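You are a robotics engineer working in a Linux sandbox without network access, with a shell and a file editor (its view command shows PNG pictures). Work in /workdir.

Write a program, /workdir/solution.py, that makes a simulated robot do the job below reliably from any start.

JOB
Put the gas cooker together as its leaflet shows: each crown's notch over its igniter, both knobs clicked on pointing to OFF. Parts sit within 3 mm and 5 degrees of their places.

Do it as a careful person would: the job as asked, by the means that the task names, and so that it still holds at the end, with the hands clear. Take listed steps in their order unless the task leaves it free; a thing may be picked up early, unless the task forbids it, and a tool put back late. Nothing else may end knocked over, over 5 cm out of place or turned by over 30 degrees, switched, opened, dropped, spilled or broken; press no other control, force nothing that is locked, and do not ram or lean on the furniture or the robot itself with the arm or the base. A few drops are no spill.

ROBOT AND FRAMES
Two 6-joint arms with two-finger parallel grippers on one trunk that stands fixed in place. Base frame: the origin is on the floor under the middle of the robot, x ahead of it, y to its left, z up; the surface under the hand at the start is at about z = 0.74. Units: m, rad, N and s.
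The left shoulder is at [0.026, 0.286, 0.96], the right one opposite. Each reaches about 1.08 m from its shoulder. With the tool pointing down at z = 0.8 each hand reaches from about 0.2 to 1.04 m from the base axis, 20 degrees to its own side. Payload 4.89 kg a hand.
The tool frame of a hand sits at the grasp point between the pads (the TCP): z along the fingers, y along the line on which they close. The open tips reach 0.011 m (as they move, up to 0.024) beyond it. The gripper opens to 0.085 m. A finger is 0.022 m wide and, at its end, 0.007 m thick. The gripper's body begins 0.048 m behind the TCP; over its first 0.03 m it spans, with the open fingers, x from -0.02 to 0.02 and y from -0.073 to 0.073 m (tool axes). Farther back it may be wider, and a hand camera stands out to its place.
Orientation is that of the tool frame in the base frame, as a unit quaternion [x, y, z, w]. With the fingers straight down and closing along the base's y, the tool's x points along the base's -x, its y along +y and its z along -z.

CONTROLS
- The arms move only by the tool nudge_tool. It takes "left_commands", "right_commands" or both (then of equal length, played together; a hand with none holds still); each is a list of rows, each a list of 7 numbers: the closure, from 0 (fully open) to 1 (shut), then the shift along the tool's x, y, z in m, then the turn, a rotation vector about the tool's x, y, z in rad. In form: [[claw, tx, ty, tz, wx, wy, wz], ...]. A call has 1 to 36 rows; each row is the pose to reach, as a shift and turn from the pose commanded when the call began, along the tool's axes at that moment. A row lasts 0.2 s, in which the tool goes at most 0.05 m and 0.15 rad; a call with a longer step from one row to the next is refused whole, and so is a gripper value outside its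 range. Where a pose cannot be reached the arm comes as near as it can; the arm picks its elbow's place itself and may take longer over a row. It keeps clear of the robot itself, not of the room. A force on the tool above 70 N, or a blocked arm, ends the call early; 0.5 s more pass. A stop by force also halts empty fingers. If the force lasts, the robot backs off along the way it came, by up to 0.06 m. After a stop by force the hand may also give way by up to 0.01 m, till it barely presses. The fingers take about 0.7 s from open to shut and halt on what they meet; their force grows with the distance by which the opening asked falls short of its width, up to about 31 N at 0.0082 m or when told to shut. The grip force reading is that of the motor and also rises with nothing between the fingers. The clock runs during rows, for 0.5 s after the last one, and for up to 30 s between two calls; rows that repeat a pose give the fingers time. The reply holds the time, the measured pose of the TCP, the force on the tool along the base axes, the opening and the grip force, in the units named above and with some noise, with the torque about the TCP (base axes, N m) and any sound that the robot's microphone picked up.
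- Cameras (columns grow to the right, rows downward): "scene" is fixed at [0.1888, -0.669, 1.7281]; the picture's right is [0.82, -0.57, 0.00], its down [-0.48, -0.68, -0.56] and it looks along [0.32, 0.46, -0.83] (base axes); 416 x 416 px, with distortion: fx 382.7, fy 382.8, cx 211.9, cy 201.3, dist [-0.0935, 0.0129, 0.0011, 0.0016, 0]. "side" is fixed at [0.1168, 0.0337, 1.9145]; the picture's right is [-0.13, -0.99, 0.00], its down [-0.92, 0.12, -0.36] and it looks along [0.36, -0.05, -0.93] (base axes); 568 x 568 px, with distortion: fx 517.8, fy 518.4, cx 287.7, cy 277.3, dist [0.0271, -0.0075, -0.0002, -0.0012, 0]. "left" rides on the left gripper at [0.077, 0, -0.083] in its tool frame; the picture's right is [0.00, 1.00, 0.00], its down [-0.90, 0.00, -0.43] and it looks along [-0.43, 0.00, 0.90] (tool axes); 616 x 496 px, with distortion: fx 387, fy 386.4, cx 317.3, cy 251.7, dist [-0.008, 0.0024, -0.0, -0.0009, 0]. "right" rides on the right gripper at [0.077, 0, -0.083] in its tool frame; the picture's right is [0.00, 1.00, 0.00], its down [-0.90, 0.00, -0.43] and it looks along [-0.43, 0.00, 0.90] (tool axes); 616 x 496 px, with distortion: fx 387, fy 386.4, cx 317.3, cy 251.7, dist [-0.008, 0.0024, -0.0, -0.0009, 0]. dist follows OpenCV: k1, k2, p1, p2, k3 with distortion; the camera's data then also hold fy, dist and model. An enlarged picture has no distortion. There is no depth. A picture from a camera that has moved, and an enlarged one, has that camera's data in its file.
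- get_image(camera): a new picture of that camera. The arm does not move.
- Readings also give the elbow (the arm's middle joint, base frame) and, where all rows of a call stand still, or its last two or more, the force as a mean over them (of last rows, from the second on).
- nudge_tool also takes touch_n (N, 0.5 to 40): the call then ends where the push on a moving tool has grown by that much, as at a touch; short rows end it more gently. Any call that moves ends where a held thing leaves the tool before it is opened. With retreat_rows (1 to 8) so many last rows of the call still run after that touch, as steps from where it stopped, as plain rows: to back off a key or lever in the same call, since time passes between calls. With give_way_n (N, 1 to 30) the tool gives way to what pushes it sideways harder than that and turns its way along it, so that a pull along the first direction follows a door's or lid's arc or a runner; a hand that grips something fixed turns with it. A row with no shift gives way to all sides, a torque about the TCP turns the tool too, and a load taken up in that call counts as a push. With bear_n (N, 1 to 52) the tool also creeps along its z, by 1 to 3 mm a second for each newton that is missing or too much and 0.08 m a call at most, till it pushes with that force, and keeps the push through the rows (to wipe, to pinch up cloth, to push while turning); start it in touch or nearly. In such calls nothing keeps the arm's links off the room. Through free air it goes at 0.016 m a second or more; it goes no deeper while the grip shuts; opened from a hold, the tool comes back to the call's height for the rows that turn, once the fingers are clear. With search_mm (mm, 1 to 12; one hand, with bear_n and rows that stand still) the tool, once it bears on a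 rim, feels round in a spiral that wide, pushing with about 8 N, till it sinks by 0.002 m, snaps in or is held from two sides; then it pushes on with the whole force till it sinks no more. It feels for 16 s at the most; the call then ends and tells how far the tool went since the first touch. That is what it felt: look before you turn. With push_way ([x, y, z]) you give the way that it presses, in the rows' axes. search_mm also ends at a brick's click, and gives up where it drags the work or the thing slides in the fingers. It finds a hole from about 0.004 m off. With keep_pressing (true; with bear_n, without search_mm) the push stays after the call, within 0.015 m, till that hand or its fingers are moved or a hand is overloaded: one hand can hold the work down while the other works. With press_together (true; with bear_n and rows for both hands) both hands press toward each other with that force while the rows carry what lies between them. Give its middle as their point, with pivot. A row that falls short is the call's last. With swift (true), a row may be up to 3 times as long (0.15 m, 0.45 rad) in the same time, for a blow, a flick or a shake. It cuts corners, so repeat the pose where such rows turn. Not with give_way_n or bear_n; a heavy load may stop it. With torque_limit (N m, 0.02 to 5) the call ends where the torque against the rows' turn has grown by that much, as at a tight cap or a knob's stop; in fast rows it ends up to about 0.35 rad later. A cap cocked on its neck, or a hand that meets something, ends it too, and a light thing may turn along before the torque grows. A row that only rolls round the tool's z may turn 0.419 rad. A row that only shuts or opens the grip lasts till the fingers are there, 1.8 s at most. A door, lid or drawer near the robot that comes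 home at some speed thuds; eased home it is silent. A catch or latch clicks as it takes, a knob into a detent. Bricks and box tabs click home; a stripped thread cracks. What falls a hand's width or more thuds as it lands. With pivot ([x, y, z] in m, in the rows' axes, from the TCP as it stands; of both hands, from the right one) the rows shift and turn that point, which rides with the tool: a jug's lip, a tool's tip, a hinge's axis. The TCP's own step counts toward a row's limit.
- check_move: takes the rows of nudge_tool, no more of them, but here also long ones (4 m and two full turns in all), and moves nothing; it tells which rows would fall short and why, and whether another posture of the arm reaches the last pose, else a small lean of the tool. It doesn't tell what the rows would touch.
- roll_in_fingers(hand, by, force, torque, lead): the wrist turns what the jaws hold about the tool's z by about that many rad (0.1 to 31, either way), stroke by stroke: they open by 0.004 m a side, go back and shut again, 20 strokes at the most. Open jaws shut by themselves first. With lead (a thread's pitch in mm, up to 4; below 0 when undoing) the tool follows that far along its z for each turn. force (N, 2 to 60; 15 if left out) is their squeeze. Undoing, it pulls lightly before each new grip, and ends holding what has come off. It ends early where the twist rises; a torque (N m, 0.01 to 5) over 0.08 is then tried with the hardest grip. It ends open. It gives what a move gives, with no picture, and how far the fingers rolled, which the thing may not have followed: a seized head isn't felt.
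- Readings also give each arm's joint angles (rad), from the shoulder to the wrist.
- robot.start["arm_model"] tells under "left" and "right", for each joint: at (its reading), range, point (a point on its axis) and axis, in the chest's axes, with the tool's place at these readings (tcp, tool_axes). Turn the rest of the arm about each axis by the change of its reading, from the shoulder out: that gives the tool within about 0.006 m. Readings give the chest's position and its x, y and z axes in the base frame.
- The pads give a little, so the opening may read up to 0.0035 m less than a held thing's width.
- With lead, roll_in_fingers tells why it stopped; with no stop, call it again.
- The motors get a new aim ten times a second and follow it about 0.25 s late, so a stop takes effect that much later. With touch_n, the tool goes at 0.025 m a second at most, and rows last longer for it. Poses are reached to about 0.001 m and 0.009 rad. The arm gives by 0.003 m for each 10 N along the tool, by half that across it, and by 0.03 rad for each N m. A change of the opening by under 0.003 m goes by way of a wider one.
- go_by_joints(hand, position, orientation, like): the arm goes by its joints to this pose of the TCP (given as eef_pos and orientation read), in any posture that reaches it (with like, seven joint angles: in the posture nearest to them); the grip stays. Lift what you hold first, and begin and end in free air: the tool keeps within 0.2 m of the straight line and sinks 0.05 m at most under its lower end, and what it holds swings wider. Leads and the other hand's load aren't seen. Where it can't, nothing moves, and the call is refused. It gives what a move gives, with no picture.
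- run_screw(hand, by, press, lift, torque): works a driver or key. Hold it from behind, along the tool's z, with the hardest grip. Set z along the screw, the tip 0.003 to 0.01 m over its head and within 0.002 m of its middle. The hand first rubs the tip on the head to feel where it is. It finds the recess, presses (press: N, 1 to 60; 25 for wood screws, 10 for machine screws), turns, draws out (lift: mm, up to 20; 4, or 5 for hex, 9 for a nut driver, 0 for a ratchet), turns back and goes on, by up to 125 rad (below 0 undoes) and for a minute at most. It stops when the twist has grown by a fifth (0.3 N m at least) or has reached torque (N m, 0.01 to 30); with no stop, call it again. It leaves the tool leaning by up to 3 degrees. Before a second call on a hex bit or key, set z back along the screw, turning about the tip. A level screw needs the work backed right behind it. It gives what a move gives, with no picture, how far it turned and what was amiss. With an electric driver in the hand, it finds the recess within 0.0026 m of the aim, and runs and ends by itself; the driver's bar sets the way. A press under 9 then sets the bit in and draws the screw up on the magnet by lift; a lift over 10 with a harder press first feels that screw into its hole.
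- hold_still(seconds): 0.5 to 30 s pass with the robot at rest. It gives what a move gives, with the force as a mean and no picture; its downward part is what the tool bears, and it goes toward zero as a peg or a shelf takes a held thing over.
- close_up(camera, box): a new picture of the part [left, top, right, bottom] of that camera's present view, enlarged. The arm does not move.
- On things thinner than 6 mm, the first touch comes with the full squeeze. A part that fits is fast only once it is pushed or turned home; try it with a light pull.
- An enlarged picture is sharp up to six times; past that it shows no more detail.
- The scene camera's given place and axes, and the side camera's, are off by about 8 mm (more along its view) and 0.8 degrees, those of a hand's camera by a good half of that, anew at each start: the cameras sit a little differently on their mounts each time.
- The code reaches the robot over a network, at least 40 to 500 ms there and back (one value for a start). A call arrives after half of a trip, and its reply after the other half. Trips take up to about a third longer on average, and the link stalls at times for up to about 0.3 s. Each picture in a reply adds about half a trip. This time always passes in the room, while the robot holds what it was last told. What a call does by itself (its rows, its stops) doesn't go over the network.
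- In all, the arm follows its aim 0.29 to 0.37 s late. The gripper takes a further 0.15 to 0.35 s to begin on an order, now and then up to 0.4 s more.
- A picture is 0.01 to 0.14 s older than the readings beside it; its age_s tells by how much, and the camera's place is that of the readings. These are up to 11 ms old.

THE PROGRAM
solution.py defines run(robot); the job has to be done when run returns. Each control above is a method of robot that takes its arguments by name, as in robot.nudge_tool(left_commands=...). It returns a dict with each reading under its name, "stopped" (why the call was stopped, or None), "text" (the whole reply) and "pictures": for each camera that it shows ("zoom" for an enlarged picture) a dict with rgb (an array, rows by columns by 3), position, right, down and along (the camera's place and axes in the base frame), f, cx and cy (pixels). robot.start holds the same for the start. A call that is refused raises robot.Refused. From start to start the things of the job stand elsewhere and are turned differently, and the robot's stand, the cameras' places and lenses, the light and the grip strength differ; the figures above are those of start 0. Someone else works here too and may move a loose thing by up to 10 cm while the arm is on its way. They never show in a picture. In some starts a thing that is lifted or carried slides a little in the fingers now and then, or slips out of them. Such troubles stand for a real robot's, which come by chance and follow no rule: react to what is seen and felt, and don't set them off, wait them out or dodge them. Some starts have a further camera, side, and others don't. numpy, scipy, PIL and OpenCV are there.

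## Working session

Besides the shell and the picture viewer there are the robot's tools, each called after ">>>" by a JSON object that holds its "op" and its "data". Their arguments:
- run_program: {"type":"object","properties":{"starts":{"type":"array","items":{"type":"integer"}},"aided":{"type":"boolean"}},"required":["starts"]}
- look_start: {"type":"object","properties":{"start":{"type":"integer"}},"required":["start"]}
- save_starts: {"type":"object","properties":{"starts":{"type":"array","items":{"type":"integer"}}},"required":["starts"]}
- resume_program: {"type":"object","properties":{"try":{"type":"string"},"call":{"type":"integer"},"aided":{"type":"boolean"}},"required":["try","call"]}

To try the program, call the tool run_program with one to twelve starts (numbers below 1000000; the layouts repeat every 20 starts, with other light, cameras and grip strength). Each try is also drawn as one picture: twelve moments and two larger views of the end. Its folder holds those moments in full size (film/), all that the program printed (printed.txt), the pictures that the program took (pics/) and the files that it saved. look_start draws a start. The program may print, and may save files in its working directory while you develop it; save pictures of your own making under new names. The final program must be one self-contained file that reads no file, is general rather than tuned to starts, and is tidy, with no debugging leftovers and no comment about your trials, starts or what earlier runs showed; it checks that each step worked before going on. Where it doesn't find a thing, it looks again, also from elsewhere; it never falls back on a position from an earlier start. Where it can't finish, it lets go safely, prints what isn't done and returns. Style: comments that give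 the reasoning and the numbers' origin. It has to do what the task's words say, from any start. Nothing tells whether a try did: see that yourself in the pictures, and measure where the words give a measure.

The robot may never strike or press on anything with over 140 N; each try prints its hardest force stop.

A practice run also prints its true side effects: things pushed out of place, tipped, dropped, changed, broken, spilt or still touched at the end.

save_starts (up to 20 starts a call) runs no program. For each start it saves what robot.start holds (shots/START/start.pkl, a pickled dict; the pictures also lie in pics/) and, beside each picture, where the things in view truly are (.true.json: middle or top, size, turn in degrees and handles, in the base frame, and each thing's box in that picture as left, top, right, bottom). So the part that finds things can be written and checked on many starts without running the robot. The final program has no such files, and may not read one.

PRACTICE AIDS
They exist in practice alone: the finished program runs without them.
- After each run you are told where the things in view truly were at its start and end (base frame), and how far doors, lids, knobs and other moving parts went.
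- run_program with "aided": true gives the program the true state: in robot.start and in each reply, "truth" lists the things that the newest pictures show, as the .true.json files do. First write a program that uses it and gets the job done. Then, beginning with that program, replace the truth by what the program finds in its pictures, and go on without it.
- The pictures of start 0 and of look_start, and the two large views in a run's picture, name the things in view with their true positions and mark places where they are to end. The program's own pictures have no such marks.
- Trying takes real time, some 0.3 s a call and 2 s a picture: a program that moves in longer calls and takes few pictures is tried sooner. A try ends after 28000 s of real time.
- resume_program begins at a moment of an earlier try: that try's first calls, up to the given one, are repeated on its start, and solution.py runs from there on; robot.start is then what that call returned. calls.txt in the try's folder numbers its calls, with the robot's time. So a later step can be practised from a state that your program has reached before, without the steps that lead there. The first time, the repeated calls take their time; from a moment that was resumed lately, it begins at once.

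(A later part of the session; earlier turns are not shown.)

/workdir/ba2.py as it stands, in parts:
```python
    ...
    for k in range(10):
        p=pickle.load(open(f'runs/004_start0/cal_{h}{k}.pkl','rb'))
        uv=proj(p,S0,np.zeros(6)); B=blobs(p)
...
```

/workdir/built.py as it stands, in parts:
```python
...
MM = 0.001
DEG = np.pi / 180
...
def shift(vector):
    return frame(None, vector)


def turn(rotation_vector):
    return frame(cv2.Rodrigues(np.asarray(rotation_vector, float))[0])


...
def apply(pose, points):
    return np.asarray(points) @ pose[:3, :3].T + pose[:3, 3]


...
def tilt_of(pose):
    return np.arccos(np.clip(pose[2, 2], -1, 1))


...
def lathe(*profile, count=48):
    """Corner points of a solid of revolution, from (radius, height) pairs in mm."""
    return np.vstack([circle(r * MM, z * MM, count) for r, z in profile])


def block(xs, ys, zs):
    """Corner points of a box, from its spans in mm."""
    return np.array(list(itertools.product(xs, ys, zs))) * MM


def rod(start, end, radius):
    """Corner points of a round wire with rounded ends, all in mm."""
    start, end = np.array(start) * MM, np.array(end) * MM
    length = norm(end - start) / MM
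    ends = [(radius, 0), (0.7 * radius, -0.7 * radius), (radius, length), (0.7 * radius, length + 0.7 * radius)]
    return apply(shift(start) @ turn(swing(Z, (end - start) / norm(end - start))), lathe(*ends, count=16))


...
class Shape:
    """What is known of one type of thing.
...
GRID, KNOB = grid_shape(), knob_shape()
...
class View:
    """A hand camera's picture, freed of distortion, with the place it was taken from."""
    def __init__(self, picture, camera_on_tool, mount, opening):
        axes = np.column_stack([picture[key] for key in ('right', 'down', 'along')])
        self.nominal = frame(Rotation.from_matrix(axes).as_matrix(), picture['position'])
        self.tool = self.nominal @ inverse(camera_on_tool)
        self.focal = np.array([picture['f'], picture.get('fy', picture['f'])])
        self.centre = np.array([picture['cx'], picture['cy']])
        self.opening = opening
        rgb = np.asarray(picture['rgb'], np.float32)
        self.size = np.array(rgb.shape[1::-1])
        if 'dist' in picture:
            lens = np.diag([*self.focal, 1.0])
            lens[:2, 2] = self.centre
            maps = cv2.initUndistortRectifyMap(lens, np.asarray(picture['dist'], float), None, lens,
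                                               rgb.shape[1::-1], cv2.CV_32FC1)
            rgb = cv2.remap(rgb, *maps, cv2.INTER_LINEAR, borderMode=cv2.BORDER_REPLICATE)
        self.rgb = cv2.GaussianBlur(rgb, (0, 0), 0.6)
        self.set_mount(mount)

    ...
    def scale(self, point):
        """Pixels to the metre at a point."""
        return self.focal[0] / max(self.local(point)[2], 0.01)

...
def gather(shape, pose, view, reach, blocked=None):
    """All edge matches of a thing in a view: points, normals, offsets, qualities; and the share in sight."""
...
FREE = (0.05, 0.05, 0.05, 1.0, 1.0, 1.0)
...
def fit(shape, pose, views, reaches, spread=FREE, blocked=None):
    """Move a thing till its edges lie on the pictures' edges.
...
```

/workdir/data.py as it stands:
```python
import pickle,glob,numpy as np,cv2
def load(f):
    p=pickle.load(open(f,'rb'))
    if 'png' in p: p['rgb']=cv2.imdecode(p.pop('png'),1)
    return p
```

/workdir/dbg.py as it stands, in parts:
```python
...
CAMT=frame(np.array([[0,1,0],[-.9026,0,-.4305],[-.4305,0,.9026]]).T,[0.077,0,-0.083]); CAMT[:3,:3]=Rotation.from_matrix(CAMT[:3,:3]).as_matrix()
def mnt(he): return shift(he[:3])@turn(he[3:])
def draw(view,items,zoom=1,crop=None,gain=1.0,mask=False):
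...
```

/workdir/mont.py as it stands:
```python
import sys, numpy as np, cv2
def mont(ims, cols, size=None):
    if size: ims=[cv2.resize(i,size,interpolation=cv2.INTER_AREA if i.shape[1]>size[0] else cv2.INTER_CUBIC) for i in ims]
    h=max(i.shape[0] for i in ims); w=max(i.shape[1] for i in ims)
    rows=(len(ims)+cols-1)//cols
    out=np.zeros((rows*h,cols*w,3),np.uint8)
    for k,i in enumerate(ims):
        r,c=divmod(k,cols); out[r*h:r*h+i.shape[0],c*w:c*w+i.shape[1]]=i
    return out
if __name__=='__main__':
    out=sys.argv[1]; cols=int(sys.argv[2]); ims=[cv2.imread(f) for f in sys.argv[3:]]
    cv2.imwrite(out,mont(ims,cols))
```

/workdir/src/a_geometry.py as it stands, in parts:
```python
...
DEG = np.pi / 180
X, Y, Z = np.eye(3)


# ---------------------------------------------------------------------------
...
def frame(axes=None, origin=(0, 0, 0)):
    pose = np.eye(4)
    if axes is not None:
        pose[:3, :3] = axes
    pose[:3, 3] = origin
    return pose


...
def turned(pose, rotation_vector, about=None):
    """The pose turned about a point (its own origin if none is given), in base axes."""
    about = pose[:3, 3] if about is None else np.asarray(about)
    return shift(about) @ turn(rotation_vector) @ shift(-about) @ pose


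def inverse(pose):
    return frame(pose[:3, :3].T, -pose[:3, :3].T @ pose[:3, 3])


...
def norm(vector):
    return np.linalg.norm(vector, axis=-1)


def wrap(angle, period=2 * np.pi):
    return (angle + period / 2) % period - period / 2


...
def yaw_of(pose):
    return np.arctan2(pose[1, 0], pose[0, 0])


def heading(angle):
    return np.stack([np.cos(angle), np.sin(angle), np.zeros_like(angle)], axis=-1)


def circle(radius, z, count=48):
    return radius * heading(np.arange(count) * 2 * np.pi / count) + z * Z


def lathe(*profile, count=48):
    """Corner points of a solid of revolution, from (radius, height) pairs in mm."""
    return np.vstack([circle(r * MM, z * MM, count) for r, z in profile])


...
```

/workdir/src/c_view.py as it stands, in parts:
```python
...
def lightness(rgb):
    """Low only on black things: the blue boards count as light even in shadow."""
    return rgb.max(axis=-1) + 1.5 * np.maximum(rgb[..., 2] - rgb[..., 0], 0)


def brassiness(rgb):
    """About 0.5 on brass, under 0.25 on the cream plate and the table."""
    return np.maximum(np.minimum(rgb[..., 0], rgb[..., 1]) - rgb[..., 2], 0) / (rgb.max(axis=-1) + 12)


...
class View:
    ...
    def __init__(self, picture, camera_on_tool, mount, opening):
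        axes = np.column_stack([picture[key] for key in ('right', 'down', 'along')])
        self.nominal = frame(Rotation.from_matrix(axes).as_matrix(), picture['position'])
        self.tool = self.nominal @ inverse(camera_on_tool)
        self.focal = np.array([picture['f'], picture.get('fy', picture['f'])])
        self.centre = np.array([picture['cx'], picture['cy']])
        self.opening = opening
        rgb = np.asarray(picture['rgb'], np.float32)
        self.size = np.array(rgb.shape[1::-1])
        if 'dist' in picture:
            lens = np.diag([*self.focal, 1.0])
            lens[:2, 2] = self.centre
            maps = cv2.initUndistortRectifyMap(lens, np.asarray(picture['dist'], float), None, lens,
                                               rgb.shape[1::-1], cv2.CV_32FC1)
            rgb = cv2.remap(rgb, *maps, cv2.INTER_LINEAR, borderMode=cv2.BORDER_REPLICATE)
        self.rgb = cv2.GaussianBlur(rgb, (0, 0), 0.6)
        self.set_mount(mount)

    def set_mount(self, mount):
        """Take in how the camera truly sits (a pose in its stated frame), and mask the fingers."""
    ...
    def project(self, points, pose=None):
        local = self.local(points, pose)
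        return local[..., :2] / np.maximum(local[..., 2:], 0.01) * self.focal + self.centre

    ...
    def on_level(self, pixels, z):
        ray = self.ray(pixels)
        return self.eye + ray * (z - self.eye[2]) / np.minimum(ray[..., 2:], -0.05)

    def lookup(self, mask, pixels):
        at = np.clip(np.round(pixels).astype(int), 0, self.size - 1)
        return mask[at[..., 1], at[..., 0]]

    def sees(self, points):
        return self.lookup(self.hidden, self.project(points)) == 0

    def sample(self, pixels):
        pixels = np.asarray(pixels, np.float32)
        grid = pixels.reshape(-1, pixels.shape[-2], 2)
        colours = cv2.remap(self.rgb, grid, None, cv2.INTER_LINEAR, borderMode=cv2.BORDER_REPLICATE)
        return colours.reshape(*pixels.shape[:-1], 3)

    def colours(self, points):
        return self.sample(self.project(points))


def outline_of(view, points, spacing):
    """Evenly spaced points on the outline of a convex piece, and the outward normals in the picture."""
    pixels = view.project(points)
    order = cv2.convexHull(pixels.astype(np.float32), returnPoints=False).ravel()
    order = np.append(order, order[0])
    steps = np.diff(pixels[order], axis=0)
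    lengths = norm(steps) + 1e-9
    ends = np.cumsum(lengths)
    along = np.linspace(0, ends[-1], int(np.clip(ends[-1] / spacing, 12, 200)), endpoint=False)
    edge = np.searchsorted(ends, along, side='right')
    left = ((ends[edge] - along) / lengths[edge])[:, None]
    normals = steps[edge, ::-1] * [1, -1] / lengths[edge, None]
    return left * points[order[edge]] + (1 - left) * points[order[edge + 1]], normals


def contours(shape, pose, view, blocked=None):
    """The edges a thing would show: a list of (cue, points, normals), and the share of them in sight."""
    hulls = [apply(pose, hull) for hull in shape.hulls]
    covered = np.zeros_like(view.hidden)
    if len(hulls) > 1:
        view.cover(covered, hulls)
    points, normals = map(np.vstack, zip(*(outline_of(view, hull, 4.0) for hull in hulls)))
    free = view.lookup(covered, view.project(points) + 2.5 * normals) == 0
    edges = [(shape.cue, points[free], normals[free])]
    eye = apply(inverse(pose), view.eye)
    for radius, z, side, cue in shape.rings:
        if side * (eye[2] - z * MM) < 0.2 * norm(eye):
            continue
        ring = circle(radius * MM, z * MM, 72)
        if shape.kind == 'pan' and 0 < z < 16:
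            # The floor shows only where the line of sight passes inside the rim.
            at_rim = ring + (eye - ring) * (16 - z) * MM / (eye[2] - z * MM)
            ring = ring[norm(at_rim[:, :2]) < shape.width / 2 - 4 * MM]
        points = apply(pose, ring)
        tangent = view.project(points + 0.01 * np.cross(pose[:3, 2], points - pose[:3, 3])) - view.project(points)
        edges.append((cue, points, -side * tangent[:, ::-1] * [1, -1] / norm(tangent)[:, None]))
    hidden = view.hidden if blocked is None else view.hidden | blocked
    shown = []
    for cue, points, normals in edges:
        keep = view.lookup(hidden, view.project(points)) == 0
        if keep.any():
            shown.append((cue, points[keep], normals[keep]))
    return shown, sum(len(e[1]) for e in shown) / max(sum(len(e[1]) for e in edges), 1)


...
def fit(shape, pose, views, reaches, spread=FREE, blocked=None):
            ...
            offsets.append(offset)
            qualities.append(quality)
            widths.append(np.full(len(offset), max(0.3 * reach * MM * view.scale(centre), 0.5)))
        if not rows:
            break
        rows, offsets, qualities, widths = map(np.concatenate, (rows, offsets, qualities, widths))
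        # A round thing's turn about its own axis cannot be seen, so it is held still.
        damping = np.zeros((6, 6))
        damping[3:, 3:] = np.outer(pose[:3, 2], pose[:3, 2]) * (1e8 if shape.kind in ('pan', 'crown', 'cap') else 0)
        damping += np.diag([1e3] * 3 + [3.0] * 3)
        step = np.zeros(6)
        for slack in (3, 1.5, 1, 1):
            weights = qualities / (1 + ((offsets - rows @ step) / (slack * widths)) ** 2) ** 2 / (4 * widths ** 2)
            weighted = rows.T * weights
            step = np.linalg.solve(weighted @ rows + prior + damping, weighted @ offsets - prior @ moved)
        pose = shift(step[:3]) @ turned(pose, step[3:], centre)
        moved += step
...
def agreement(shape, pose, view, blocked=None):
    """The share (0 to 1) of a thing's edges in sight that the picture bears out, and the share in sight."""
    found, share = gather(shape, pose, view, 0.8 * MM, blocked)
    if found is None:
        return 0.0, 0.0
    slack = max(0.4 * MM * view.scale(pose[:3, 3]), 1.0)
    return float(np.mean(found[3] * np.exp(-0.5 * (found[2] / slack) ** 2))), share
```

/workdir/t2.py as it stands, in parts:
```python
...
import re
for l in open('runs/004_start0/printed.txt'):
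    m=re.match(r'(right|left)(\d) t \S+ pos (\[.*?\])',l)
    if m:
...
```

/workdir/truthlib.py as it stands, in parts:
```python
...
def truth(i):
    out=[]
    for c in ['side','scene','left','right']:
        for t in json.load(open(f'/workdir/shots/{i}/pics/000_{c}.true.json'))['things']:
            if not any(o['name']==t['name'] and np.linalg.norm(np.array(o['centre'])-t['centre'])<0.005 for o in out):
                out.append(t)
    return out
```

View /workdir/v/p1.png

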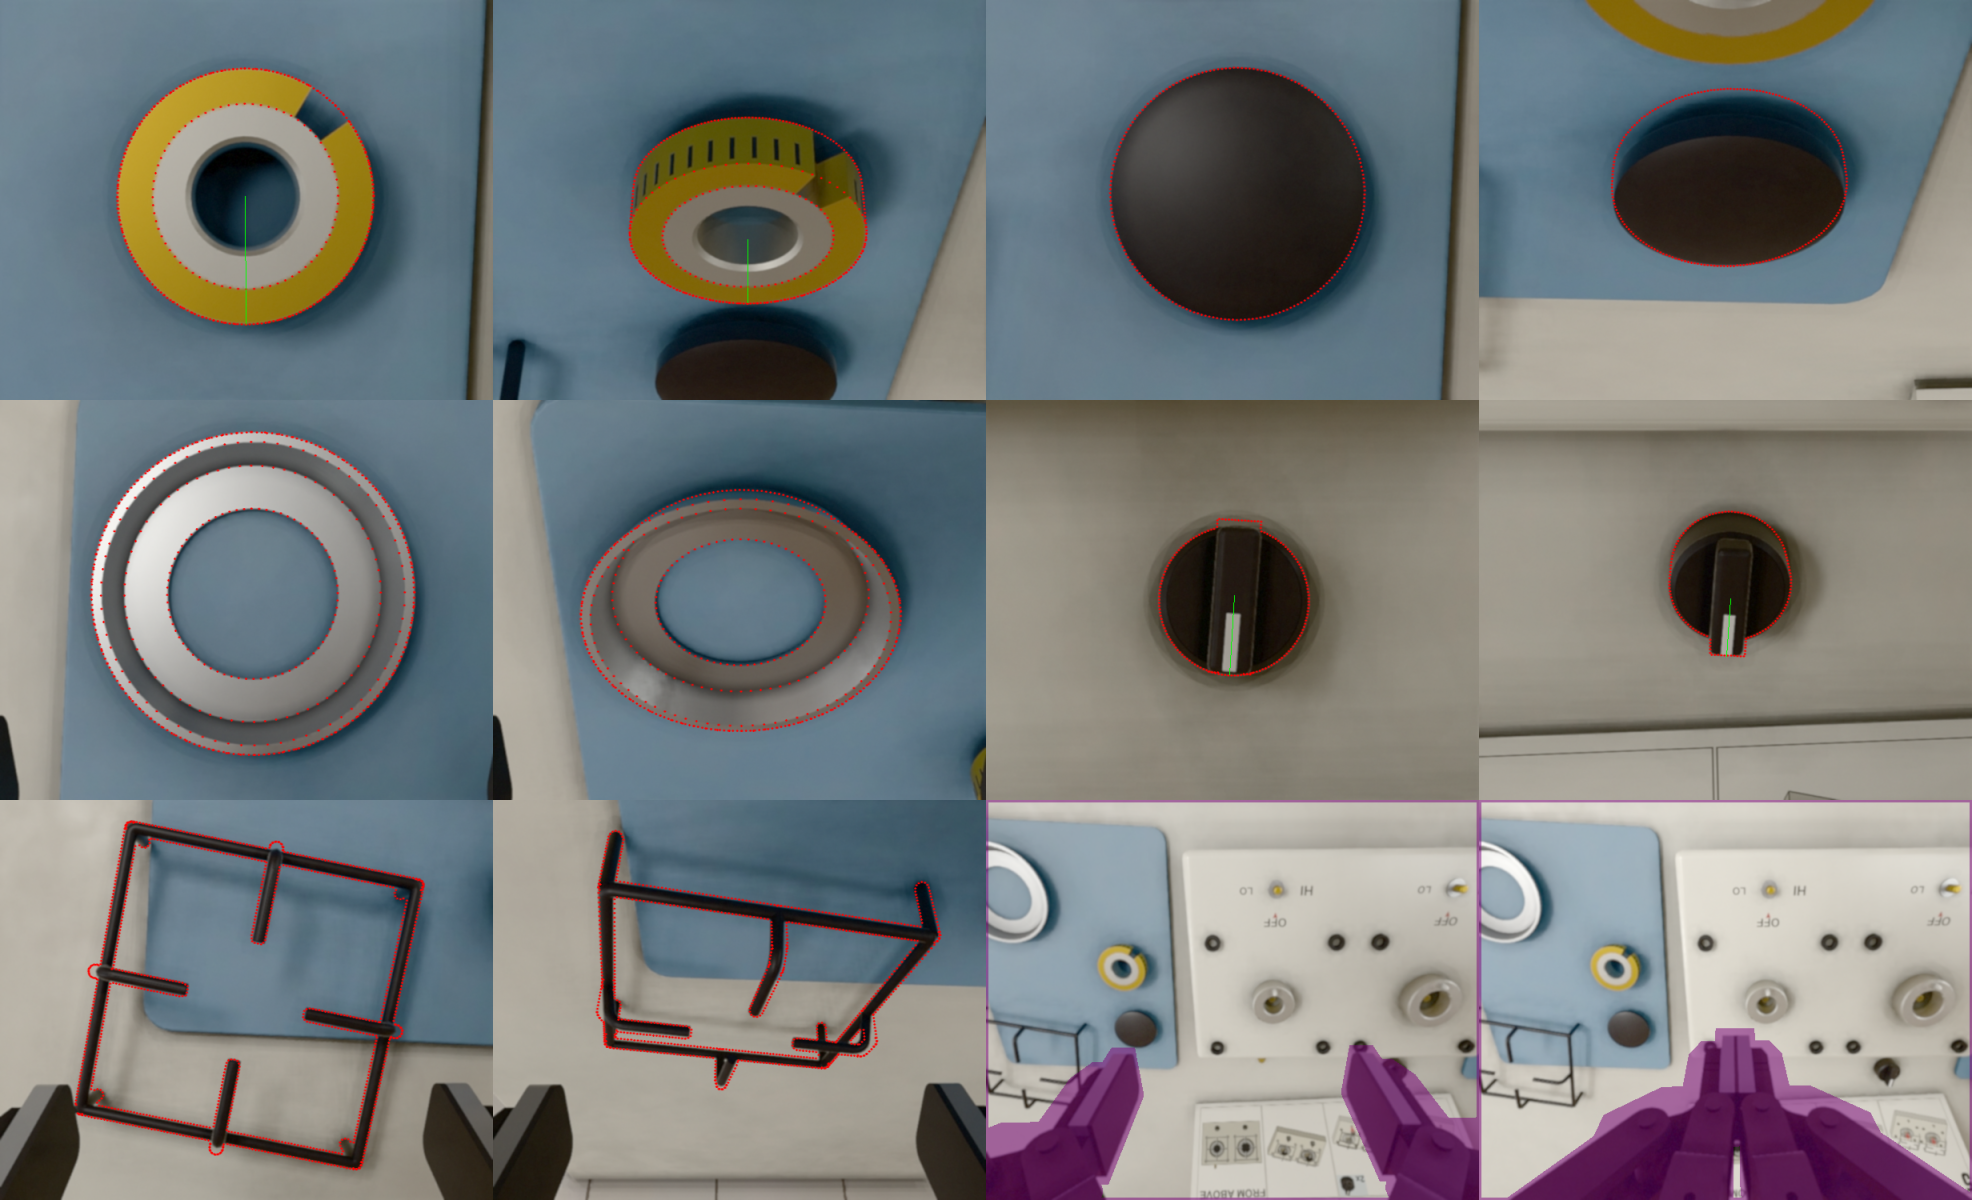

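```bash
cd /workdir; cat > t4.py <<'E'
from dbg import *
HE=mnt([-0.001,0.00061,-0.00625,-0.00805,0.00336,0.00947])
def V(n,r='003',w=.085): return View(load(f'runs/{r}_start0/{n}.pkl'),CAMT,HE,w)
def grid(q):
    r,a,zf,x1,zt,x2,zl=q
    wires = [rod((a, -a, zf), (a, a, zf), r), rod((a, a, zl), (a, a, zf), r), rod((a, 0, zf), (x1, 0, zt), r), rod((x1, 0, zt), (x2, 0, zt), r)]
    return Shape('grid','grid',[apply(turn(Z * k * np.pi / 2), wire) for k in range(4) for wire in wires],'dark',period=np.pi/2,width=142)
def knob(q):
    R,h,l,w,t=q
    return Shape('knob','knob',[lathe((R,0),(R,h-1),(R-1,h)),np.vstack([block((-l,l),(-w+1,w-1),(h-1,t-1)),block((-l+1,l-1),(-w,w),(h-1,t-1)),block((-l+1,l-1),(-w+1,w-1),(t,))])],'dark',period=2*np.pi,width=36)
def opt(mk,q,T,vs,spread):
    q=np.array(q,float)
    def cost(q,T):
        sh=mk(q); e=[]
        for v in vs:
            f,_=gather(sh,T,v,1.5*MM); d=f[2]/v.scale(T[:3,3])/MM
            e.append(np.mean(f[3]*np.exp(-.5*(d/.4)**2)))
        return -np.mean(e)
    for it,st in enumerate([1,1,.5,.5,.25,.25]):
        T=fit(mk(q),T,vs,(2,1,.6),spread); c=cost(q,T)
        for i in range(len(q)):
            for sg in(1,-1):
                while True:
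                    q2=q.copy(); q2[i]+=sg*st*(.4 if q[i]<4 else 1); c2=cost(q2,T)
                    if c2<c-1e-4: q,c=q2,c2
                    else: break
        print(q,c,T[:3,3],tilt_of(T)/DEG)
    return mk(q),T
ims=[]
vs=[V('grid_0'),V('grid_1')]
T=fit(GRID,shift((.645,-.504,.744))@turn(Z*-12*DEG),vs,(5,4,3,2,1,1))
sh,T=opt(grid,[2.8,68,30,62,53,28,3],T,vs,FREE); ims+=[draw(v,[(sh,T)],gain=1.5) for v in vs]
vs=[V('knob_0'),V('knob_1')]
sh,T=opt(knob,[18,16,16.5,5,28],shift((.677,.039,.74))@turn(Z*-4*DEG),vs,(.05,.05,1e-5,1e-5,1e-5,1)); ims+=[draw(v,[(sh,T)],gain=2,crop=(T[:3,3]+Z*.014,.03,500)) for v in vs]
for n in ('cap_side','cap_under','knob_side','knob_under'):
    p=load(f'runs/005_start0/{n}.pkl'); ims.append((255*(p['rgb']/255)**.6).astype(np.uint8)[:,:,::-1])
cv2.imwrite('v/p1.png',mont(ims,4,(493,400)))
E
python3 t4.py
```

```text
[ 2.8 68.  30.  62.  52.  28.   2.2] -0.7617231368821358 [ 0.6435 -0.5042  0.7441] 3.4834933314416667
[ 2.8 68.  30.  63.  52.  28.   2.2] -0.7703737171643372 [ 0.6435 -0.5042  0.7441] 3.502068193860919
[ 2.6 68.  30.  63.  51.5 28.   1.8] -0.7828531913853618 [ 0.6435 -0.5043  0.7441] 3.5025665569887168
[ 2.6 68.  30.  63.  51.5 28.   2. ] -0.7804732213857943 [ 0.6435 -0.5042  0.7442] 3.460990779737342
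[ 2.7  68.   30.   63.   51.75 28.    1.9 ] -0.7961343800144494 [ 0.6435 -0.5042  0.7442] 3.4586445642140955
[ 2.7  68.   30.   63.   51.75 28.    2.  ] -0.7944850444472079 [ 0.6435 -0.5042  0.7442] 3.4577293700852105
[18.  16.  16.5  5.  27. ] -0.7557789355869269 [0.6773 0.0393 0.74  ] 0.0
[18.  16.  16.5  5.  28. ] -0.7581693889610415 [0.6773 0.0393 0.74  ] 1.2074182697257333e-06
[18.  16.  16.5  4.5 28. ] -0.7667879009922607 [0.6773 0.0393 0.74  ] 1.9090959104164224e-06
[18.  16.  16.5  4.5 28. ] -0.7722365271231725 [0.6773 0.0393 0.74  ] 2.561320938754782e-06
[18.   16.   16.5   4.75 28.  ] -0.7751998560464701 [0.6773 0.0393 0.74  ] 3.306651113363206e-06
[18.   16.   16.5   4.75 28.  ] -0.7767651291835227 [0.6773 0.0393 0.74  ] 4.094554566467037e-06
```

View /workdir/v/p1.png

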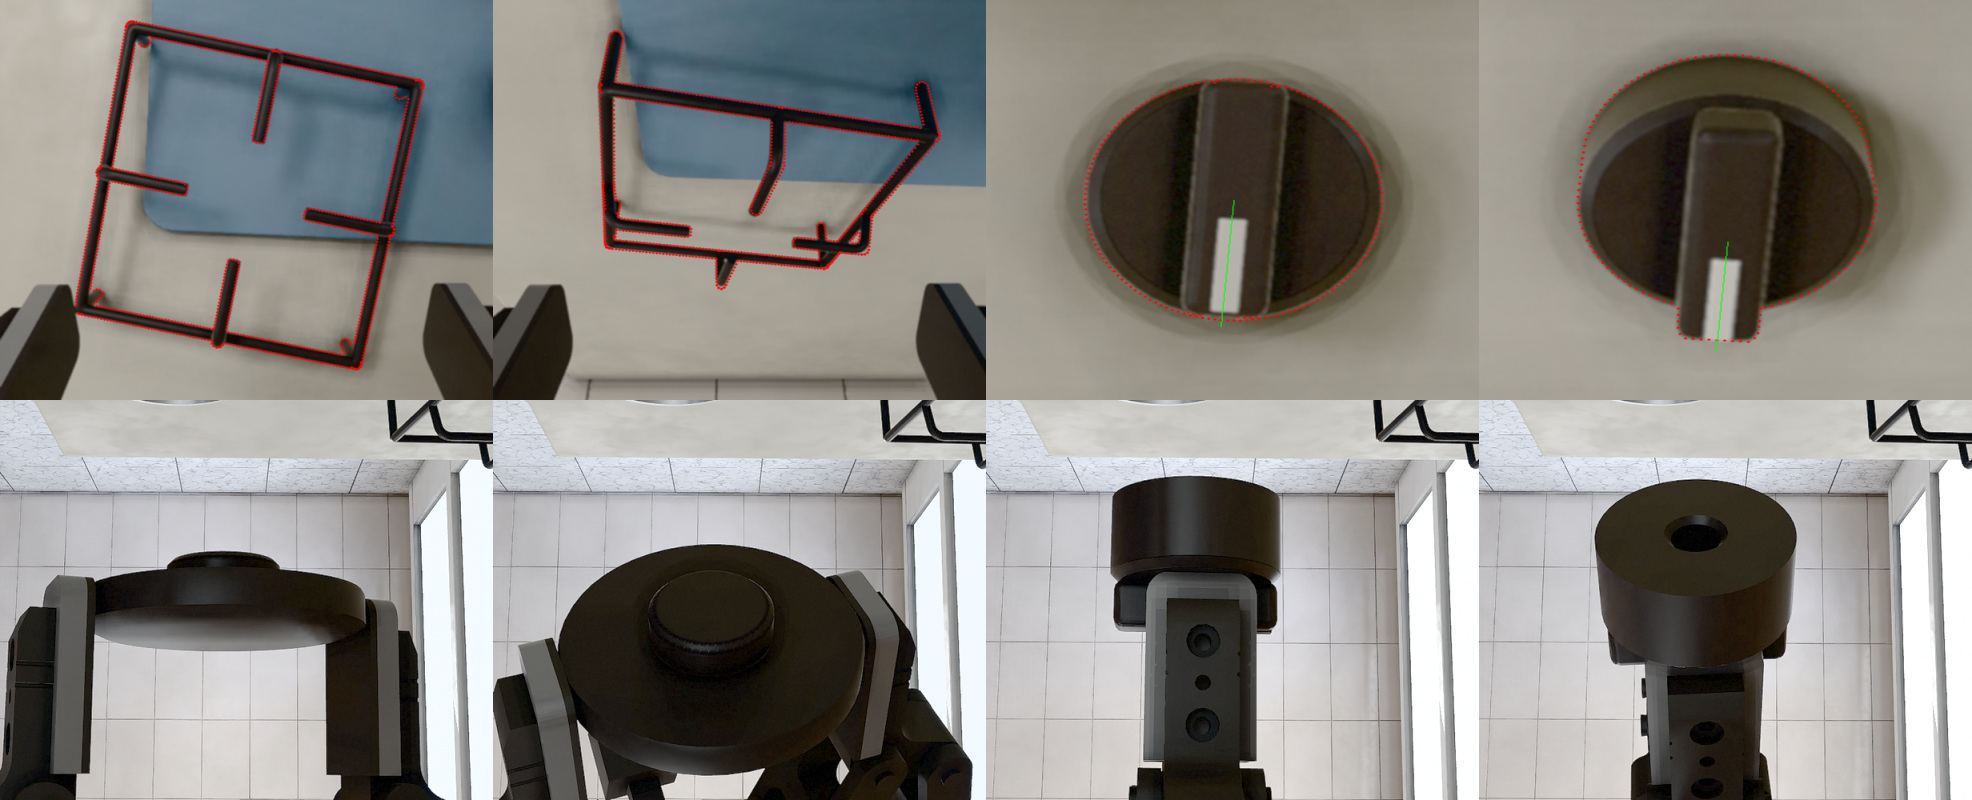

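```bash
cd /workdir; python3 - <<'E'
s=open('src/a_geometry.py').read()
s=s.replace('''def lathe(''','''def line(start, end, count):
    """Evenly spaced points between two ends given in mm."""
    return np.linspace(start, end, count) * MM


def lathe(''')
open('src/a_geometry.py','w').write(s)
E
cat > src/b_shapes.py <<'E'


# ---------------------------------------------------------------------------
# The parts, the cooker and the gripper. All sizes (mm) were measured in
# enlarged pictures from a calibrated hand camera. A part's origin lies on its
# axis, level with its lowest point, and its z points up when it is fitted.
# ---------------------------------------------------------------------------

class Shape:
    """What is known of one type of thing.

    hulls: convex pieces; their common outline is looked for with the edge test named by cue.
    sketch: for the rough search, a feature map's name, points that show it and points that do not.
    marks: further edges, as (points, tangents, side they are seen from, cue).
    pointer: points along the notch or stripe, which lies on x, and the step to the ground beside it.
    period: the turn about z after which it looks the same; 0 if it is round.
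    """

    def __init__(self, kind, name, width, hulls, cue, sketch, marks=(), pointer=None, period=0.0):
        self.kind, self.name, self.width, self.hulls, self.cue = kind, name, width * MM, hulls, cue
        self.feature, self.on, self.off = sketch
        self.marks, self.pointer, self.period = marks, pointer, period
        self.corners = np.vstack(hulls)
        self.height = self.corners[:, 2].max()
        self.middle = Z * self.height / 2


def ring(radius, z, side, cue):
    points = circle(radius * MM, z * MM, 72)
    return points, np.cross(Z, points), side, cue


def stroke(start, end, side, cue):
    return line(start, end, 8), np.tile(np.subtract(end, start) * MM, (8, 1)), side, cue


def fourfold(pieces):
    return [apply(turn(Z * k * np.pi / 2), piece) for k in range(4) for piece in pieces]


def pan_shape(name, burner):
    rim, hole = burner + 26, burner + 1.6
    marks = [ring(rim, 16, 1, 'any'), ring(rim - 3.3, 16, 1, 'any'), ring(rim - 9, 3, 1, 'any'), ring(hole, 3, 1, 'any'),
             ring(rim - 7, 0, -1, 'any'), ring(hole, 0, -1, 'any')]
    sketch = 'edge', lathe((rim - 1, 16), (rim - 9, 3), (hole, 3)), lathe((rim + 8, 16), (hole + 8, 3), (hole - 8, 3))
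    return Shape('pan', name + ' drip pan', 2 * rim, [lathe((rim - 7, 0), (rim, 16))], 'any', sketch, marks)


def crown_shape(name, burner):
    hub, half = burner - 8, NOTCH_WIDTH / 2 / (burner - 4)
    marks = [ring(burner, 24, 1, 'any'), ring(hub, 24, 1, 'hub'), ring(hub, 10, -1, 'hub')]
    for way in heading(np.array([-half, half])):
        marks += [stroke((hub + 1.5) * way + z * Z, (burner - 1.5) * way + z * Z, side, 'any') for z, side in ((24, 1), (10, -1))]
    sketch = 'brass', lathe((burner - 5, 20), (burner - 3, 20)), lathe((burner + 9, 20), (hub - 7, 24))
    pointer = line((hub + 2, 0, 24), (burner - 2, 0, 24), 5), NOTCH_WIDTH * 0.8 * MM * Y
    return Shape('crown', name + ' crown', 2 * burner, [lathe((burner, 10), (burner, 24))], 'brass', sketch, marks,
                 pointer, 2 * np.pi)


def cap_shape(name, burner):
    rim, spigot = burner + 1, burner - 17.5
    hulls = [lathe((rim, 8), (rim, 13.7), (0.7 * rim, 15.2), (0.3 * rim, 16)), lathe((spigot - 1, 0), (spigot, 1.5), (spigot, 8))]
    # The glossy side mirrors the ground, so the face's own edge is often the clearer one.
    marks = [ring(rim, 13.7, 1, 'any'), ring(rim, 8, -1, 'any')]
    sketch = 'dark', lathe((0.4 * rim, 14), (rim - 8, 14), (rim - 4, 14)), lathe((rim + 6, 12), (rim + 9, 12))
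    return Shape('cap', name + ' cap', 2 * rim, hulls, 'dark', sketch, marks)


def grid_shape():
    wires = [((68, -68, 30), (68, 68, 30)), ((68, 68, 2), (68, 68, 30)), ((68, 0, 30), (63, 0, 52)), ((63, 0, 52), (28, 0, 52))]
    on = fourfold([line((68, -68, 30), (68, 68, 30), 24), line((63, 0, 52), (28, 0, 52), 3)])
    off = fourfold([line((x, -55, 30), (x, 55, 30), 12) for x in (57, 79)])
    return Shape('grid', 'grid', 142, fourfold([rod(*ends, 2.75) for ends in wires]), 'dark',
                 ('wire', np.vstack(on), np.vstack(off)), period=np.pi / 2)


def knob_shape():
    ridge = np.vstack([block((-16.5, 16.5), (-4, 4), (15, 27)), block((-15.5, 15.5), (-5, 5), (15, 27.5))])
    marks = [stroke((3, y, 28), (13.5, y, 28), 1, 'any') for y in (-1.8, 1.8)]
    sketch = 'dark', lathe((10, 16), (14, 16)), lathe((26, 12), (29, 12))
    pointer = line((4, 0, 28), (13, 0, 28), 7), 3.8 * MM * Y
    return Shape('knob', 'knob', 36, [lathe((18, 0), (18, 15), (17, 16)), ridge], 'dark', sketch, marks, pointer, 2 * np.pi)


NOTCH_WIDTH = 10.0
BURNER_RADIUS = {'large': 29, 'small': 23}
PANS = {size: pan_shape(size, r) for size, r in BURNER_RADIUS.items()}
CROWNS = {size: crown_shape(size, r) for size, r in BURNER_RADIUS.items()}
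CAPS = {size: cap_shape(size, r) for size, r in BURNER_RADIUS.items()}
GRID, KNOB = grid_shape(), knob_shape()

# The cooker's origin lies on its top plate midway between the burners; x points
# from the knobs to the burners (the way to OFF) and y to the large burner.
BURNER_AT = {'large': np.array([0, 92, 0]) * MM, 'small': np.array([0, -92, 0]) * MM}
SPINDLE_OFFSET = np.array([-125, 0, 0]) * MM
PLATE_HEIGHT = 60 * MM
SOCKETS = np.array([at + corner for at in BURNER_AT.values() for corner in block((-68, 68), (-68, 68), (0,))])
SOCKET = Shape('socket', 'socket', 18.4, [lathe((9.2, 0), (9.2, 9), count=32)], 'dark',
               ('dark', lathe((3, 5), (6, 5), count=8), lathe((18, 5), count=16)))
COOKER = Shape('cooker', 'cooker', 376, [SOCKET.corners + at for at in SOCKETS], 'dark',
               ('dark', *(np.vstack([points + at for at in SOCKETS]) for points in (SOCKET.on, SOCKET.off))), period=np.pi)


def finger_reach(opening):
    """How far the tips stand beyond the TCP. The fingers swing on 57.5 mm links,
    which gives the stated 11 mm when open and 24 mm when shut."""
    return (np.sqrt(57.5 ** 2 - (opening / MM / 2 - 5.5) ** 2) - 33) * MM


def gripper_hulls(opening):
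    """Convex pieces round the fingers and their links, in the tool frame."""
    half, tip = opening / MM / 2, finger_reach(opening) / MM
    one = [block((-11, 11), (half, half + 7), (tip - 38, tip)),
           np.vstack([block((-8, 8), (half + 7, half + 13), (tip - 5,)), block((-8, 8), (half + 7, half + 17), (tip - 14, tip - 40))]),
           np.vstack([block((-14, 14), (half + 2, half + 22), (tip - 39, tip - 52)), block((-14, 14), (half + 36,), (tip - 50, tip - 60))]),
           np.vstack([block((-20, 20), (half + 2, half + 20), (tip - 46,)), block((-20, 20), (5, 70), (-85,))])]
    return one + [piece * [1, -1, 1] for piece in one]
E
python3 - <<'E'
s=open('/workdir/src/c_view.py').read()
old=s[s.index("    for radius, z, side, cue in shape.rings:"):s.index("    hidden = view.hidden if blocked is None")]
new='''    for points, tangents, side, cue in shape.marks:
        z = points[0, 2]
        if side * (eye[2] - z) < 0.2 * norm(eye):
            continue
        if shape.kind == 'pan' and 0 < z < shape.height:
            # The floor shows only where the line of sight passes inside the rim.
            at_rim = points + (eye - points) * (shape.height - z) / (eye[2] - z)
            inside = norm(at_rim[:, :2]) < shape.width / 2 - 4 * MM
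            points, tangents = points[inside], tangents[inside]
        along = view.project(apply(pose, points + 0.01 * tangents)) - view.project(apply(pose, points))
        edges.append((cue, apply(pose, points), -side * along[:, ::-1] * [1, -1] / (norm(along)[:, None] + 1e-12)))
'''
s=s.replace(old,new)
s=s.replace("(1e8 if shape.kind in ('pan', 'crown', 'cap') else 0)","(0 if shape.period else 1e8)")
s=s.replace('''        self.set_mount(mount)

''','''        self.features = {}
        self.set_mount(mount)

''',1)
s=s.replace('''    def colours(self, points):
        return self.sample(self.project(points))
''','''    def colours(self, points):
        return self.sample(self.project(points))

    def feature(self, name):
        """A map, from 0 to 1, of dark patches, dark wires, brass or edges."""
        if name not in self.features:
            if name == 'brass':
                level = (brassiness(self.rgb) - 0.25) / 0.15
            elif name == 'edge':
                soft = np.log(cv2.GaussianBlur(self.rgb, (0, 0), 0.8) + 30)
                level = norm(np.hypot(*np.gradient(soft, axis=(0, 1)))) / 0.06 - 0.3
            else:
                # Dark against its surroundings: closing wipes out what is narrower than a cap, or a wire.
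                span = (0.075 if name == 'dark' else 0.012) * self.focal[0] / max(self.eye[2] - TABLE - 0.05, 0.1)
                light = lightness(self.rgb) + 8
                around = cv2.morphologyEx(light, cv2.MORPH_CLOSE, np.ones((int(span) | 1,) * 2, np.uint8))
                level = np.log(around / light) / 0.6 - 0.3
            self.features[name] = np.clip(level, 0, 1).astype(np.float32)
        return self.features[name]
''')
open('/workdir/src/c_view.py','w').write(s)
s=open('/workdir/src/a_geometry.py').read()
s=s.replace("X, Y, Z = np.eye(3)\n","X, Y, Z = np.eye(3)\nTABLE = 0.74  # the stated height of the work surface; only a first guess, till the cooker is measured\n")
open('/workdir/src/a_geometry.py','w').write(s)
E
cat > src/d_find.py <<'E'


# ---------------------------------------------------------------------------
# Finding things
# ---------------------------------------------------------------------------

def sweep(shape, view, level, count):
    """The likeliest places of a thing standing upright at a level: a list of (score, pose)."""
    cell, cells = 2 * MM, 400
    height = level + np.median(shape.on[:, 2])
    middle = view.on_level(view.centre, height)
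    middle[:2] = view.eye[:2] + np.clip(middle - view.eye, -0.25, 0.25)[:2]
    steps = (np.arange(cells) - cells / 2) * cell
    ground = middle + steps[None, :, None] * X + steps[:, None, None] * Y
    pixels = view.project(ground).astype(np.float32)
    blur = max(0.7 * cell * view.scale(middle), 0.5)
    seen = (view.lookup(view.hidden, pixels) == 0).astype(np.float32)
    plan = cv2.remap(cv2.GaussianBlur(view.feature(shape.feature), (0, 0), blur), pixels, None, cv2.INTER_LINEAR) * seen
    # Turning steps that move the outermost point by about 6 mm.
    turns = [0.0] if shape.period in (0, 2 * np.pi) else np.arange(0, shape.period, 12 * MM / shape.width)
    half = int(norm(shape.off[:, :2]).max() / cell) + 2
    scores = []
    for angle in turns:
        kernel = np.zeros((2 * half + 1,) * 2, np.float32)
        for points, sign in ((shape.on, 1), (shape.off, -1)):
            at = np.round(apply(turn(Z * angle), points) / cell).astype(int) + half
            np.add.at(kernel, (at[:, 1], at[:, 0]), sign / len(points))
        scores.append(cv2.filter2D(plan, -1, kernel, borderType=cv2.BORDER_CONSTANT))
    best, which = np.max(scores, axis=0), np.argmax(scores, axis=0)
    found = []
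    for _ in range(count):
        row, column = np.unravel_index(best.argmax(), best.shape)
        found.append((best[row, column], shift([*ground[row, column, :2], level]) @ turn(Z * turns[which[row, column]])))
        cv2.circle(best, (int(column), int(row)), int(0.3 * shape.width / cell), -1, -1)
    return found


def point_the_way(shape, pose, views):
    """Turn a crown or knob so that x runs along its notch or stripe; also give how clearly that shows."""
    points, aside = shape.pointer
    if pose[2, 2] < 0 and shape.kind == 'crown':
        points = points - 14 * MM * Z
    angles = np.arange(0, 2 * np.pi, 3 * DEG)
    turns = Rotation.from_rotvec(angles[:, None] * Z).as_matrix()
    total, count = np.zeros(len(angles)), np.zeros(len(angles))
    for view in views:
        values, seen = [], True
        for offset in (0, -1, 1):
            places = apply(pose, np.einsum('aij,pj->api', turns, points + offset * aside))
            colours = view.colours(places)
            # The stripe is lighter than the ridge beside it; the notch is less yellow than the ring.
            signal = lightness(colours) if shape.kind == 'knob' else 1 / (4 + brassiness(colours) * lightness(colours))
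            values.append(np.log(signal + 8 * (shape.kind == 'knob')))
            seen = seen & view.sees(places)
        contrast = np.clip(values[0] - np.maximum(values[1], values[2]), -1, 1.5)
        total += (contrast * seen).mean(axis=1)
        count += seen.mean(axis=1)
    clarity = ndimage.gaussian_filter1d(total / np.maximum(count, 0.7), 1.5, mode='wrap')
    return pose @ turn(Z * angles[clarity.argmax()]), clarity.max()


def support(shape, pose, views, blocked=None):
    """How well the views together bear a pose out (0 to 1), and how many whole sights of it that rests on."""
    found = np.array([agreement(shape, pose, view, mask) for view, mask in zip(views, blocked or [None] * len(views))])
    return (found[:, 0] @ found[:, 1]) / max(found[:, 1].sum(), 0.3), found[:, 1].sum()


def settle(shape, pose, views, reach=6, spread=FREE, blocked=None):
    """Fit a thing from a guess within about reach (mm); give its support and pose."""
    reaches = [r for r in (9, 6, 4, 3, 2) if r <= reach]
    pose = fit(shape, pose, views, reaches, spread, blocked)
    if shape.pointer:
        pointed, clarity = point_the_way(shape, pose, views)
        pose = pointed if clarity > 0.25 else pose
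    pose = fit(shape, pose, views, (2, 1.5, 1, 0.7, 0.7), spread, blocked)
    return support(shape, pose, views, blocked)[0], pose


def sight_sockets(cooker, view, reach, blocked=None):
    """The sockets that show clearly: their middles on the cooker, and in the picture."""
    points, pixels = [], []
    for at in SOCKETS:
        pose = cooker @ shift(at)
        if not view.sees(apply(pose, SOCKET.middle)):
            continue
        pose = fit(SOCKET, pose, [view], [r for r in (9, 6, 4, 2, 1, 1) if r <= reach], (1, 1, 1e-3, 1e-5, 1e-5, 1e-5), [blocked])
        match, share = agreement(SOCKET, pose, view, blocked)
        if match > 0.55 and share > 0.75:
            points.append(at + SOCKET.middle)
            pixels.append(view.project(apply(pose, SOCKET.middle)))
    return np.reshape(points, (-1, 3)), np.reshape(pixels, (-1, 2))


def calibrate(cooker, views):
    """Find a hand camera's true mount together with the cooker's pose, from the sockets seen in several views.

    Gives the mount, the cooker's pose and the mean miss in pixels (None if too few sockets show).
    """
    def unpack(values):
        return shift(values[:3]) @ turn(values[3:6]), shift(values[6:9]) @ turned(cooker, Z * values[9])

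    def misses(values):
        mount, pose = unpack(values)
        rows = [view.project(apply(pose, points), view.nominal @ mount) - pixels
                for view, (points, pixels) in zip(views, sights)]
        # The mount is stated to be off by about 5 mm and half a degree; a miss is about 0.3 px.
        return np.concatenate([np.concatenate(rows).ravel(), 0.3 * values[:3] / 0.005, 0.3 * values[3:6] / 0.01])

    values = np.zeros(10)
    for reach in (9, 4, 2):
        sights = [sight_sockets(unpack(values)[1], view, reach) for view in views]
        if sum(len(points) >= 3 for points, _ in sights) < 3:
            return np.eye(4), cooker, None
        values = optimize.least_squares(misses, values, loss='soft_l1', f_scale=0.5, x_scale=0.01).x
        for view in views:
            view.set_mount(unpack(values)[0])
    return *unpack(values), np.abs(misses(values)[:-6]).mean()


def face_cooker(cooker, views):
    """The sockets look the same after half a turn; the brass spindles tell which side is the front."""
    def brass_on_spindles(pose):
        spindles = apply(pose, [at + SPINDLE_OFFSET + Z * z * MM for at in BURNER_AT.values() for z in (8, 11, 14)])
        return sum((view.lookup(view.feature('brass'), view.project(spindles)) * view.sees(spindles)).sum() for view in views)
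    return max((cooker, cooker @ turn(Z * np.pi)), key=brass_on_spindles)
E
cat > t5.py <<'E'
from dbg import *
STARTS=[0,2,3,6,7,9,11,13,16,17]
def V(s,n,m=np.eye(4)):
    p=load(f'runs/007_start{s}/{n}.pkl'); return View(p,CAMT,m,p['w'])
if __name__=='__main__':
  out={}
  for s in STARTS:
    T=pickle.load(open(f'runs/007_start{s}/truth.pkl','rb')); b=[t for t in T if t['name']=='cooker body'][0]
    for h in('left','right'):
        t=time.time()
        sv=[V(s,f'sv_{h}{k}') for k in range(4)]; cal=[V(s,f'cal_{h}{k}') for k in range(4)]
        sc=[sweep(COOKER,v,.80,1)[0] for v in sv[2:3]]
        c=max(sc,key=lambda a:a[0])[1]; t1=time.time()-t
        m,c2,miss=calibrate(c,cal+sv); c2=face_cooker(c2,cal)
        out[s,h]=m,c2
        print(s,h,np.round([a[0] for a in sc],2),'rough',((c-c2)[:3,3]*1000).round(0),'miss %.2f'%miss,'rel truth',(apply(inverse(c2),b['centre'])*1000).round(1),'z %.4f yaw %.1f'%(c2[2,3],wrap(yaw_of(c2)-(b['yaw']+90)*DEG)/DEG),'mount',(m[:3,3]*1000).round(1),'%.1f %.1f'%(t1,time.time()-t))
  pickle.dump(out,open('cal007.pkl','wb'))
E
python3 t5.py
```

```text
0 left [0.37] rough [-2. -4. -1.] miss 0.34 rel truth [-26.1  -1.9 -13.5] z 0.8015 yaw 0.0 mount [ 4.4  1.  -4.4] 3.8 4.8
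0 right [0.49] rough [-2. -0.  1.] miss 0.24 rel truth [-24.3   0.5 -11.1] z 0.7991 yaw -0.0 mount [-1.1  1.4 -7.1] 3.6 4.7
2 left [0.62] rough [-0.  1.  0.] miss 0.22 rel truth [-26.3   0.1 -11.9] z 0.7999 yaw 0.3 mount [-0.5 -0.2 -1. ] 3.7 4.7
2 right [0.62] rough [-0.  7. -2.] miss 0.33 rel truth [-23.8   0.4 -13.5] z 0.8015 yaw 0.3 mount [-2.4  0.3  0.5] 3.5 4.5
3 left [0.86] rough [-7. -8.  1.] miss 0.19 rel truth [-25.6   0.5 -11.2] z 0.7992 yaw -0.0 mount [ 4.4  6.9 -3.9] 4.2 5.2
3 right [0.99] rough [ 1.  1. -0.] miss 0.23 rel truth [-23.8   0.1 -12.1] z 0.8001 yaw -0.0 mount [ 0.6 -0.2 -3.2] 3.9 4.9
6 left [0.71] rough [ 1. -4. -1.] miss 0.33 rel truth [-24.3  -2.4 -13. ] z 0.8010 yaw 0.0 mount [4.1 0.8 2.7] 3.6 4.6
6 right [0.82] rough [ 0.  6. -0.] miss 0.26 rel truth [-25.2   0.2 -12.3] z 0.8003 yaw -0.0 mount [-4.5  1.3  5.8] 3.7 4.8
7 left [0.49] rough [-7.  2.  1.] miss 0.14 rel truth [-22.   -1.4 -11. ] z 0.7990 yaw 0.3 mount [-1.2  7.2 -6. ] 3.6 4.5Traceback (most recent call last):
  File "/workdir/t5.py", line 16, in <module>
    print(s,h,np.round([a[0] for a in sc],2),'rough',((c-c2)[:3,3]*1000).round(0),'miss %.2f'%miss,'rel truth',(apply(inverse(c2),b['centre'])*1000).round(1),'z %.4f yaw %.1f'%(c2[2,3],wrap(yaw_of(c2)-(b['yaw']+90)*DEG)/DEG),'mount',(m[:3,3]*1000).round(1),'%.1f %.1f'%(t1,time.time()-t))
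                                                                                  ~~~~~~~~~~~^~~~~
TypeError: must be real number, not NoneType
```

```bash
cd /workdir; cat > t6.py <<'E'
from dbg import *
import re
from t5 import V
rd={}
for l in open('runs/004_start0/printed.txt'):
    m=re.match(r'(right|left)(\d) t \S+ pos (\[.*?\])',l)
    if m: rd[m[1],int(m[2])]=np.array(eval(m[3]))
for h in('left','right'):
  for mode in(0,1):
    vs=[]
    for k in range(10):
        p=load(f'runs/004_start0/cal_{h}{k}.pkl'); v=View(p,CAMT,np.eye(4),.085)
        if mode:
            d=rd[h,k]-v.tool[:3,3]; print((d*1000).round(1),end=' ')
            p['position']=np.array(p['position'])+d; v=View(p,CAMT,np.eye(4),.085)
        vs.append(v)
    m,c,miss=calibrate(shift([.528,-.070,.80]),vs)
    print('\n',h,mode,'miss %.2f'%miss,c[:3,3],yaw_of(c)/DEG,(m[:3,3]*1000).round(1))
ims=[]
for n in ['sv_right2','sv_right1','sv_left2']:
    v=V(7,n); ims+=[draw(v,[]),np.repeat((v.feature('dark')*255).astype(np.uint8)[:,:,None],3,2)]
cv2.imwrite('v/p1.png',mont(ims,3,(493,400)))
E
python3 t6.py; sed -n 1,3p runs/007_start0/calls.txt | cut -c1-400; python3 -c "
import pickle
s=pickle.load(open('/workdir/shots/3/start.pkl','rb'))
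print({k:v for k,v in s.items() if k not in('pictures','text','arm_model')}); print(s['arm_model']['left'])"
```

```text
 left 0 miss 0.29 [ 0.53   -0.0681  0.8007] 0.2125130271651925 [ 4.6  1.  -3.6]
[-2.  -1.6  0. ] [-2.5 -1.3  0.5] [-2.2 -1.5  0.2] [-2.  -1.8  0.1] [-1.8 -1.6  0.2] [-2.  -1.6  0.2] [-1.9 -1.3  0. ] [-1.8 -1.7  0.2] [-2.3 -1.8 -0.2] [-1.9 -1.3 -0.1] 
 left 1 miss 0.21 [ 0.528  -0.0698  0.7999] -0.12307421691589192 [ 4.6  0.6 -2.9]

 right 0 miss 0.20 [ 0.5281 -0.0708  0.7987] -0.4701605044560525 [-0.6  1.1 -6.6]
[-0.1  0.8 -0.1] [-0.5  0.4 -0.3] [-0.4  0.7 -0.2] [-0.1  0.7 -0.3] [-0.3  0.7 -0.3] [ 0.2  0.6 -0.3] [ 0.2  0.5 -0.3] [-0.2  0.8 -0.1] [-0.2  0.4 -0.2] [-0.3  1.1 -0.1] 
 right 1 miss 0.22 [ 0.528  -0.07    0.7982] -0.20965507278281348 [-1.2  1.2 -6.3]
1 2.0 s nudge_tool
2 3.9 s nudge_tool
3 4.0 s get_image
{'stopped': None, 't': 0.0, 'left_eef_pos': [0.6025, 0.2475, 1.0468], 'left_orientation': [0.0, 1.0, 0.0, 0.0], 'left_wrist_force': [-0.2, -1.0, -0.4], 'left_torque': [-0.03, 0.02, -0.02], 'left_gripper_width': 0.0852, 'left_grasp_force': 0.0, 'left_joint angles': [0.07, 0.169, 0.0, 1.634, 1.803, 1.571, 0.07], 'left_elbow': [0.1309, 0.4077, 1.3807], 'right_eef_pos': [0.6673, -0.2821, 1.077], 'right_orientation': [0.0, 1.0, 0.0, 0.0], 'right_wrist_force': [0.1, 0.1, 0.5], 'right_torque': [0.02, 0.03, 0.02], 'right_gripper_width': 0.085, 'right_grasp_force': 0.0, 'right_joint angles': [0.007, 0.284, 0.0, 1.41, 1.695, 1.571, 0.007], 'right_elbow': [0.1778, -0.41, 1.3658], 'chest position': [-0.0, 0.0, 0.9602], 'chest axes': [[1.0, 0.0, 0.0], [0.0, 1.0, 0.0], [0.0, 0.0, 1.0]]}
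{'at': [0.07034, 0.16947, 0.0, 1.63328, 1.8031, 1.57045, 0.07051], 'range': [[-2.96706, 2.96706], [-1.65806, 1.95477], [0.0, 0.0], [0.03491, 2.86234], [-1.15192, 4.76475], [-2.96706, 2.96706], [-3.05433, 3.05433]], 'point': [[0.06, 0.42, 0.0], [0.0503, 0.2823, 0.0], [0.0503, 0.2823, 0.0], [0.131, 0.408, 0.4189], [0.5116, 0.3812, 0.3288], [0.5027, 0.2545, 0.3288], [0.6024, 0.2474, 0.2288]], 'axis': [[0.0, 0.0, -1.0], [0.0702, 0.9975, 0.0], [0.0, 0.0, 0.0], [0.0702, 0.9975, 0.0], [-0.0702, -0.9975, 0.0], [0.9975, -0.0702, 0.0003], [-0.0003, 0.0003, 1.0]], 'slides': [False, False, False, False, False, False, False], 'tcp': [0.6025, 0.2474, 0.0868], 'tool_axes': [[-1.0, -0.0002, -0.0003], [-0.0002, 1.0, -0.0003], [0.0003, -0.0003, -1.0]]}
```

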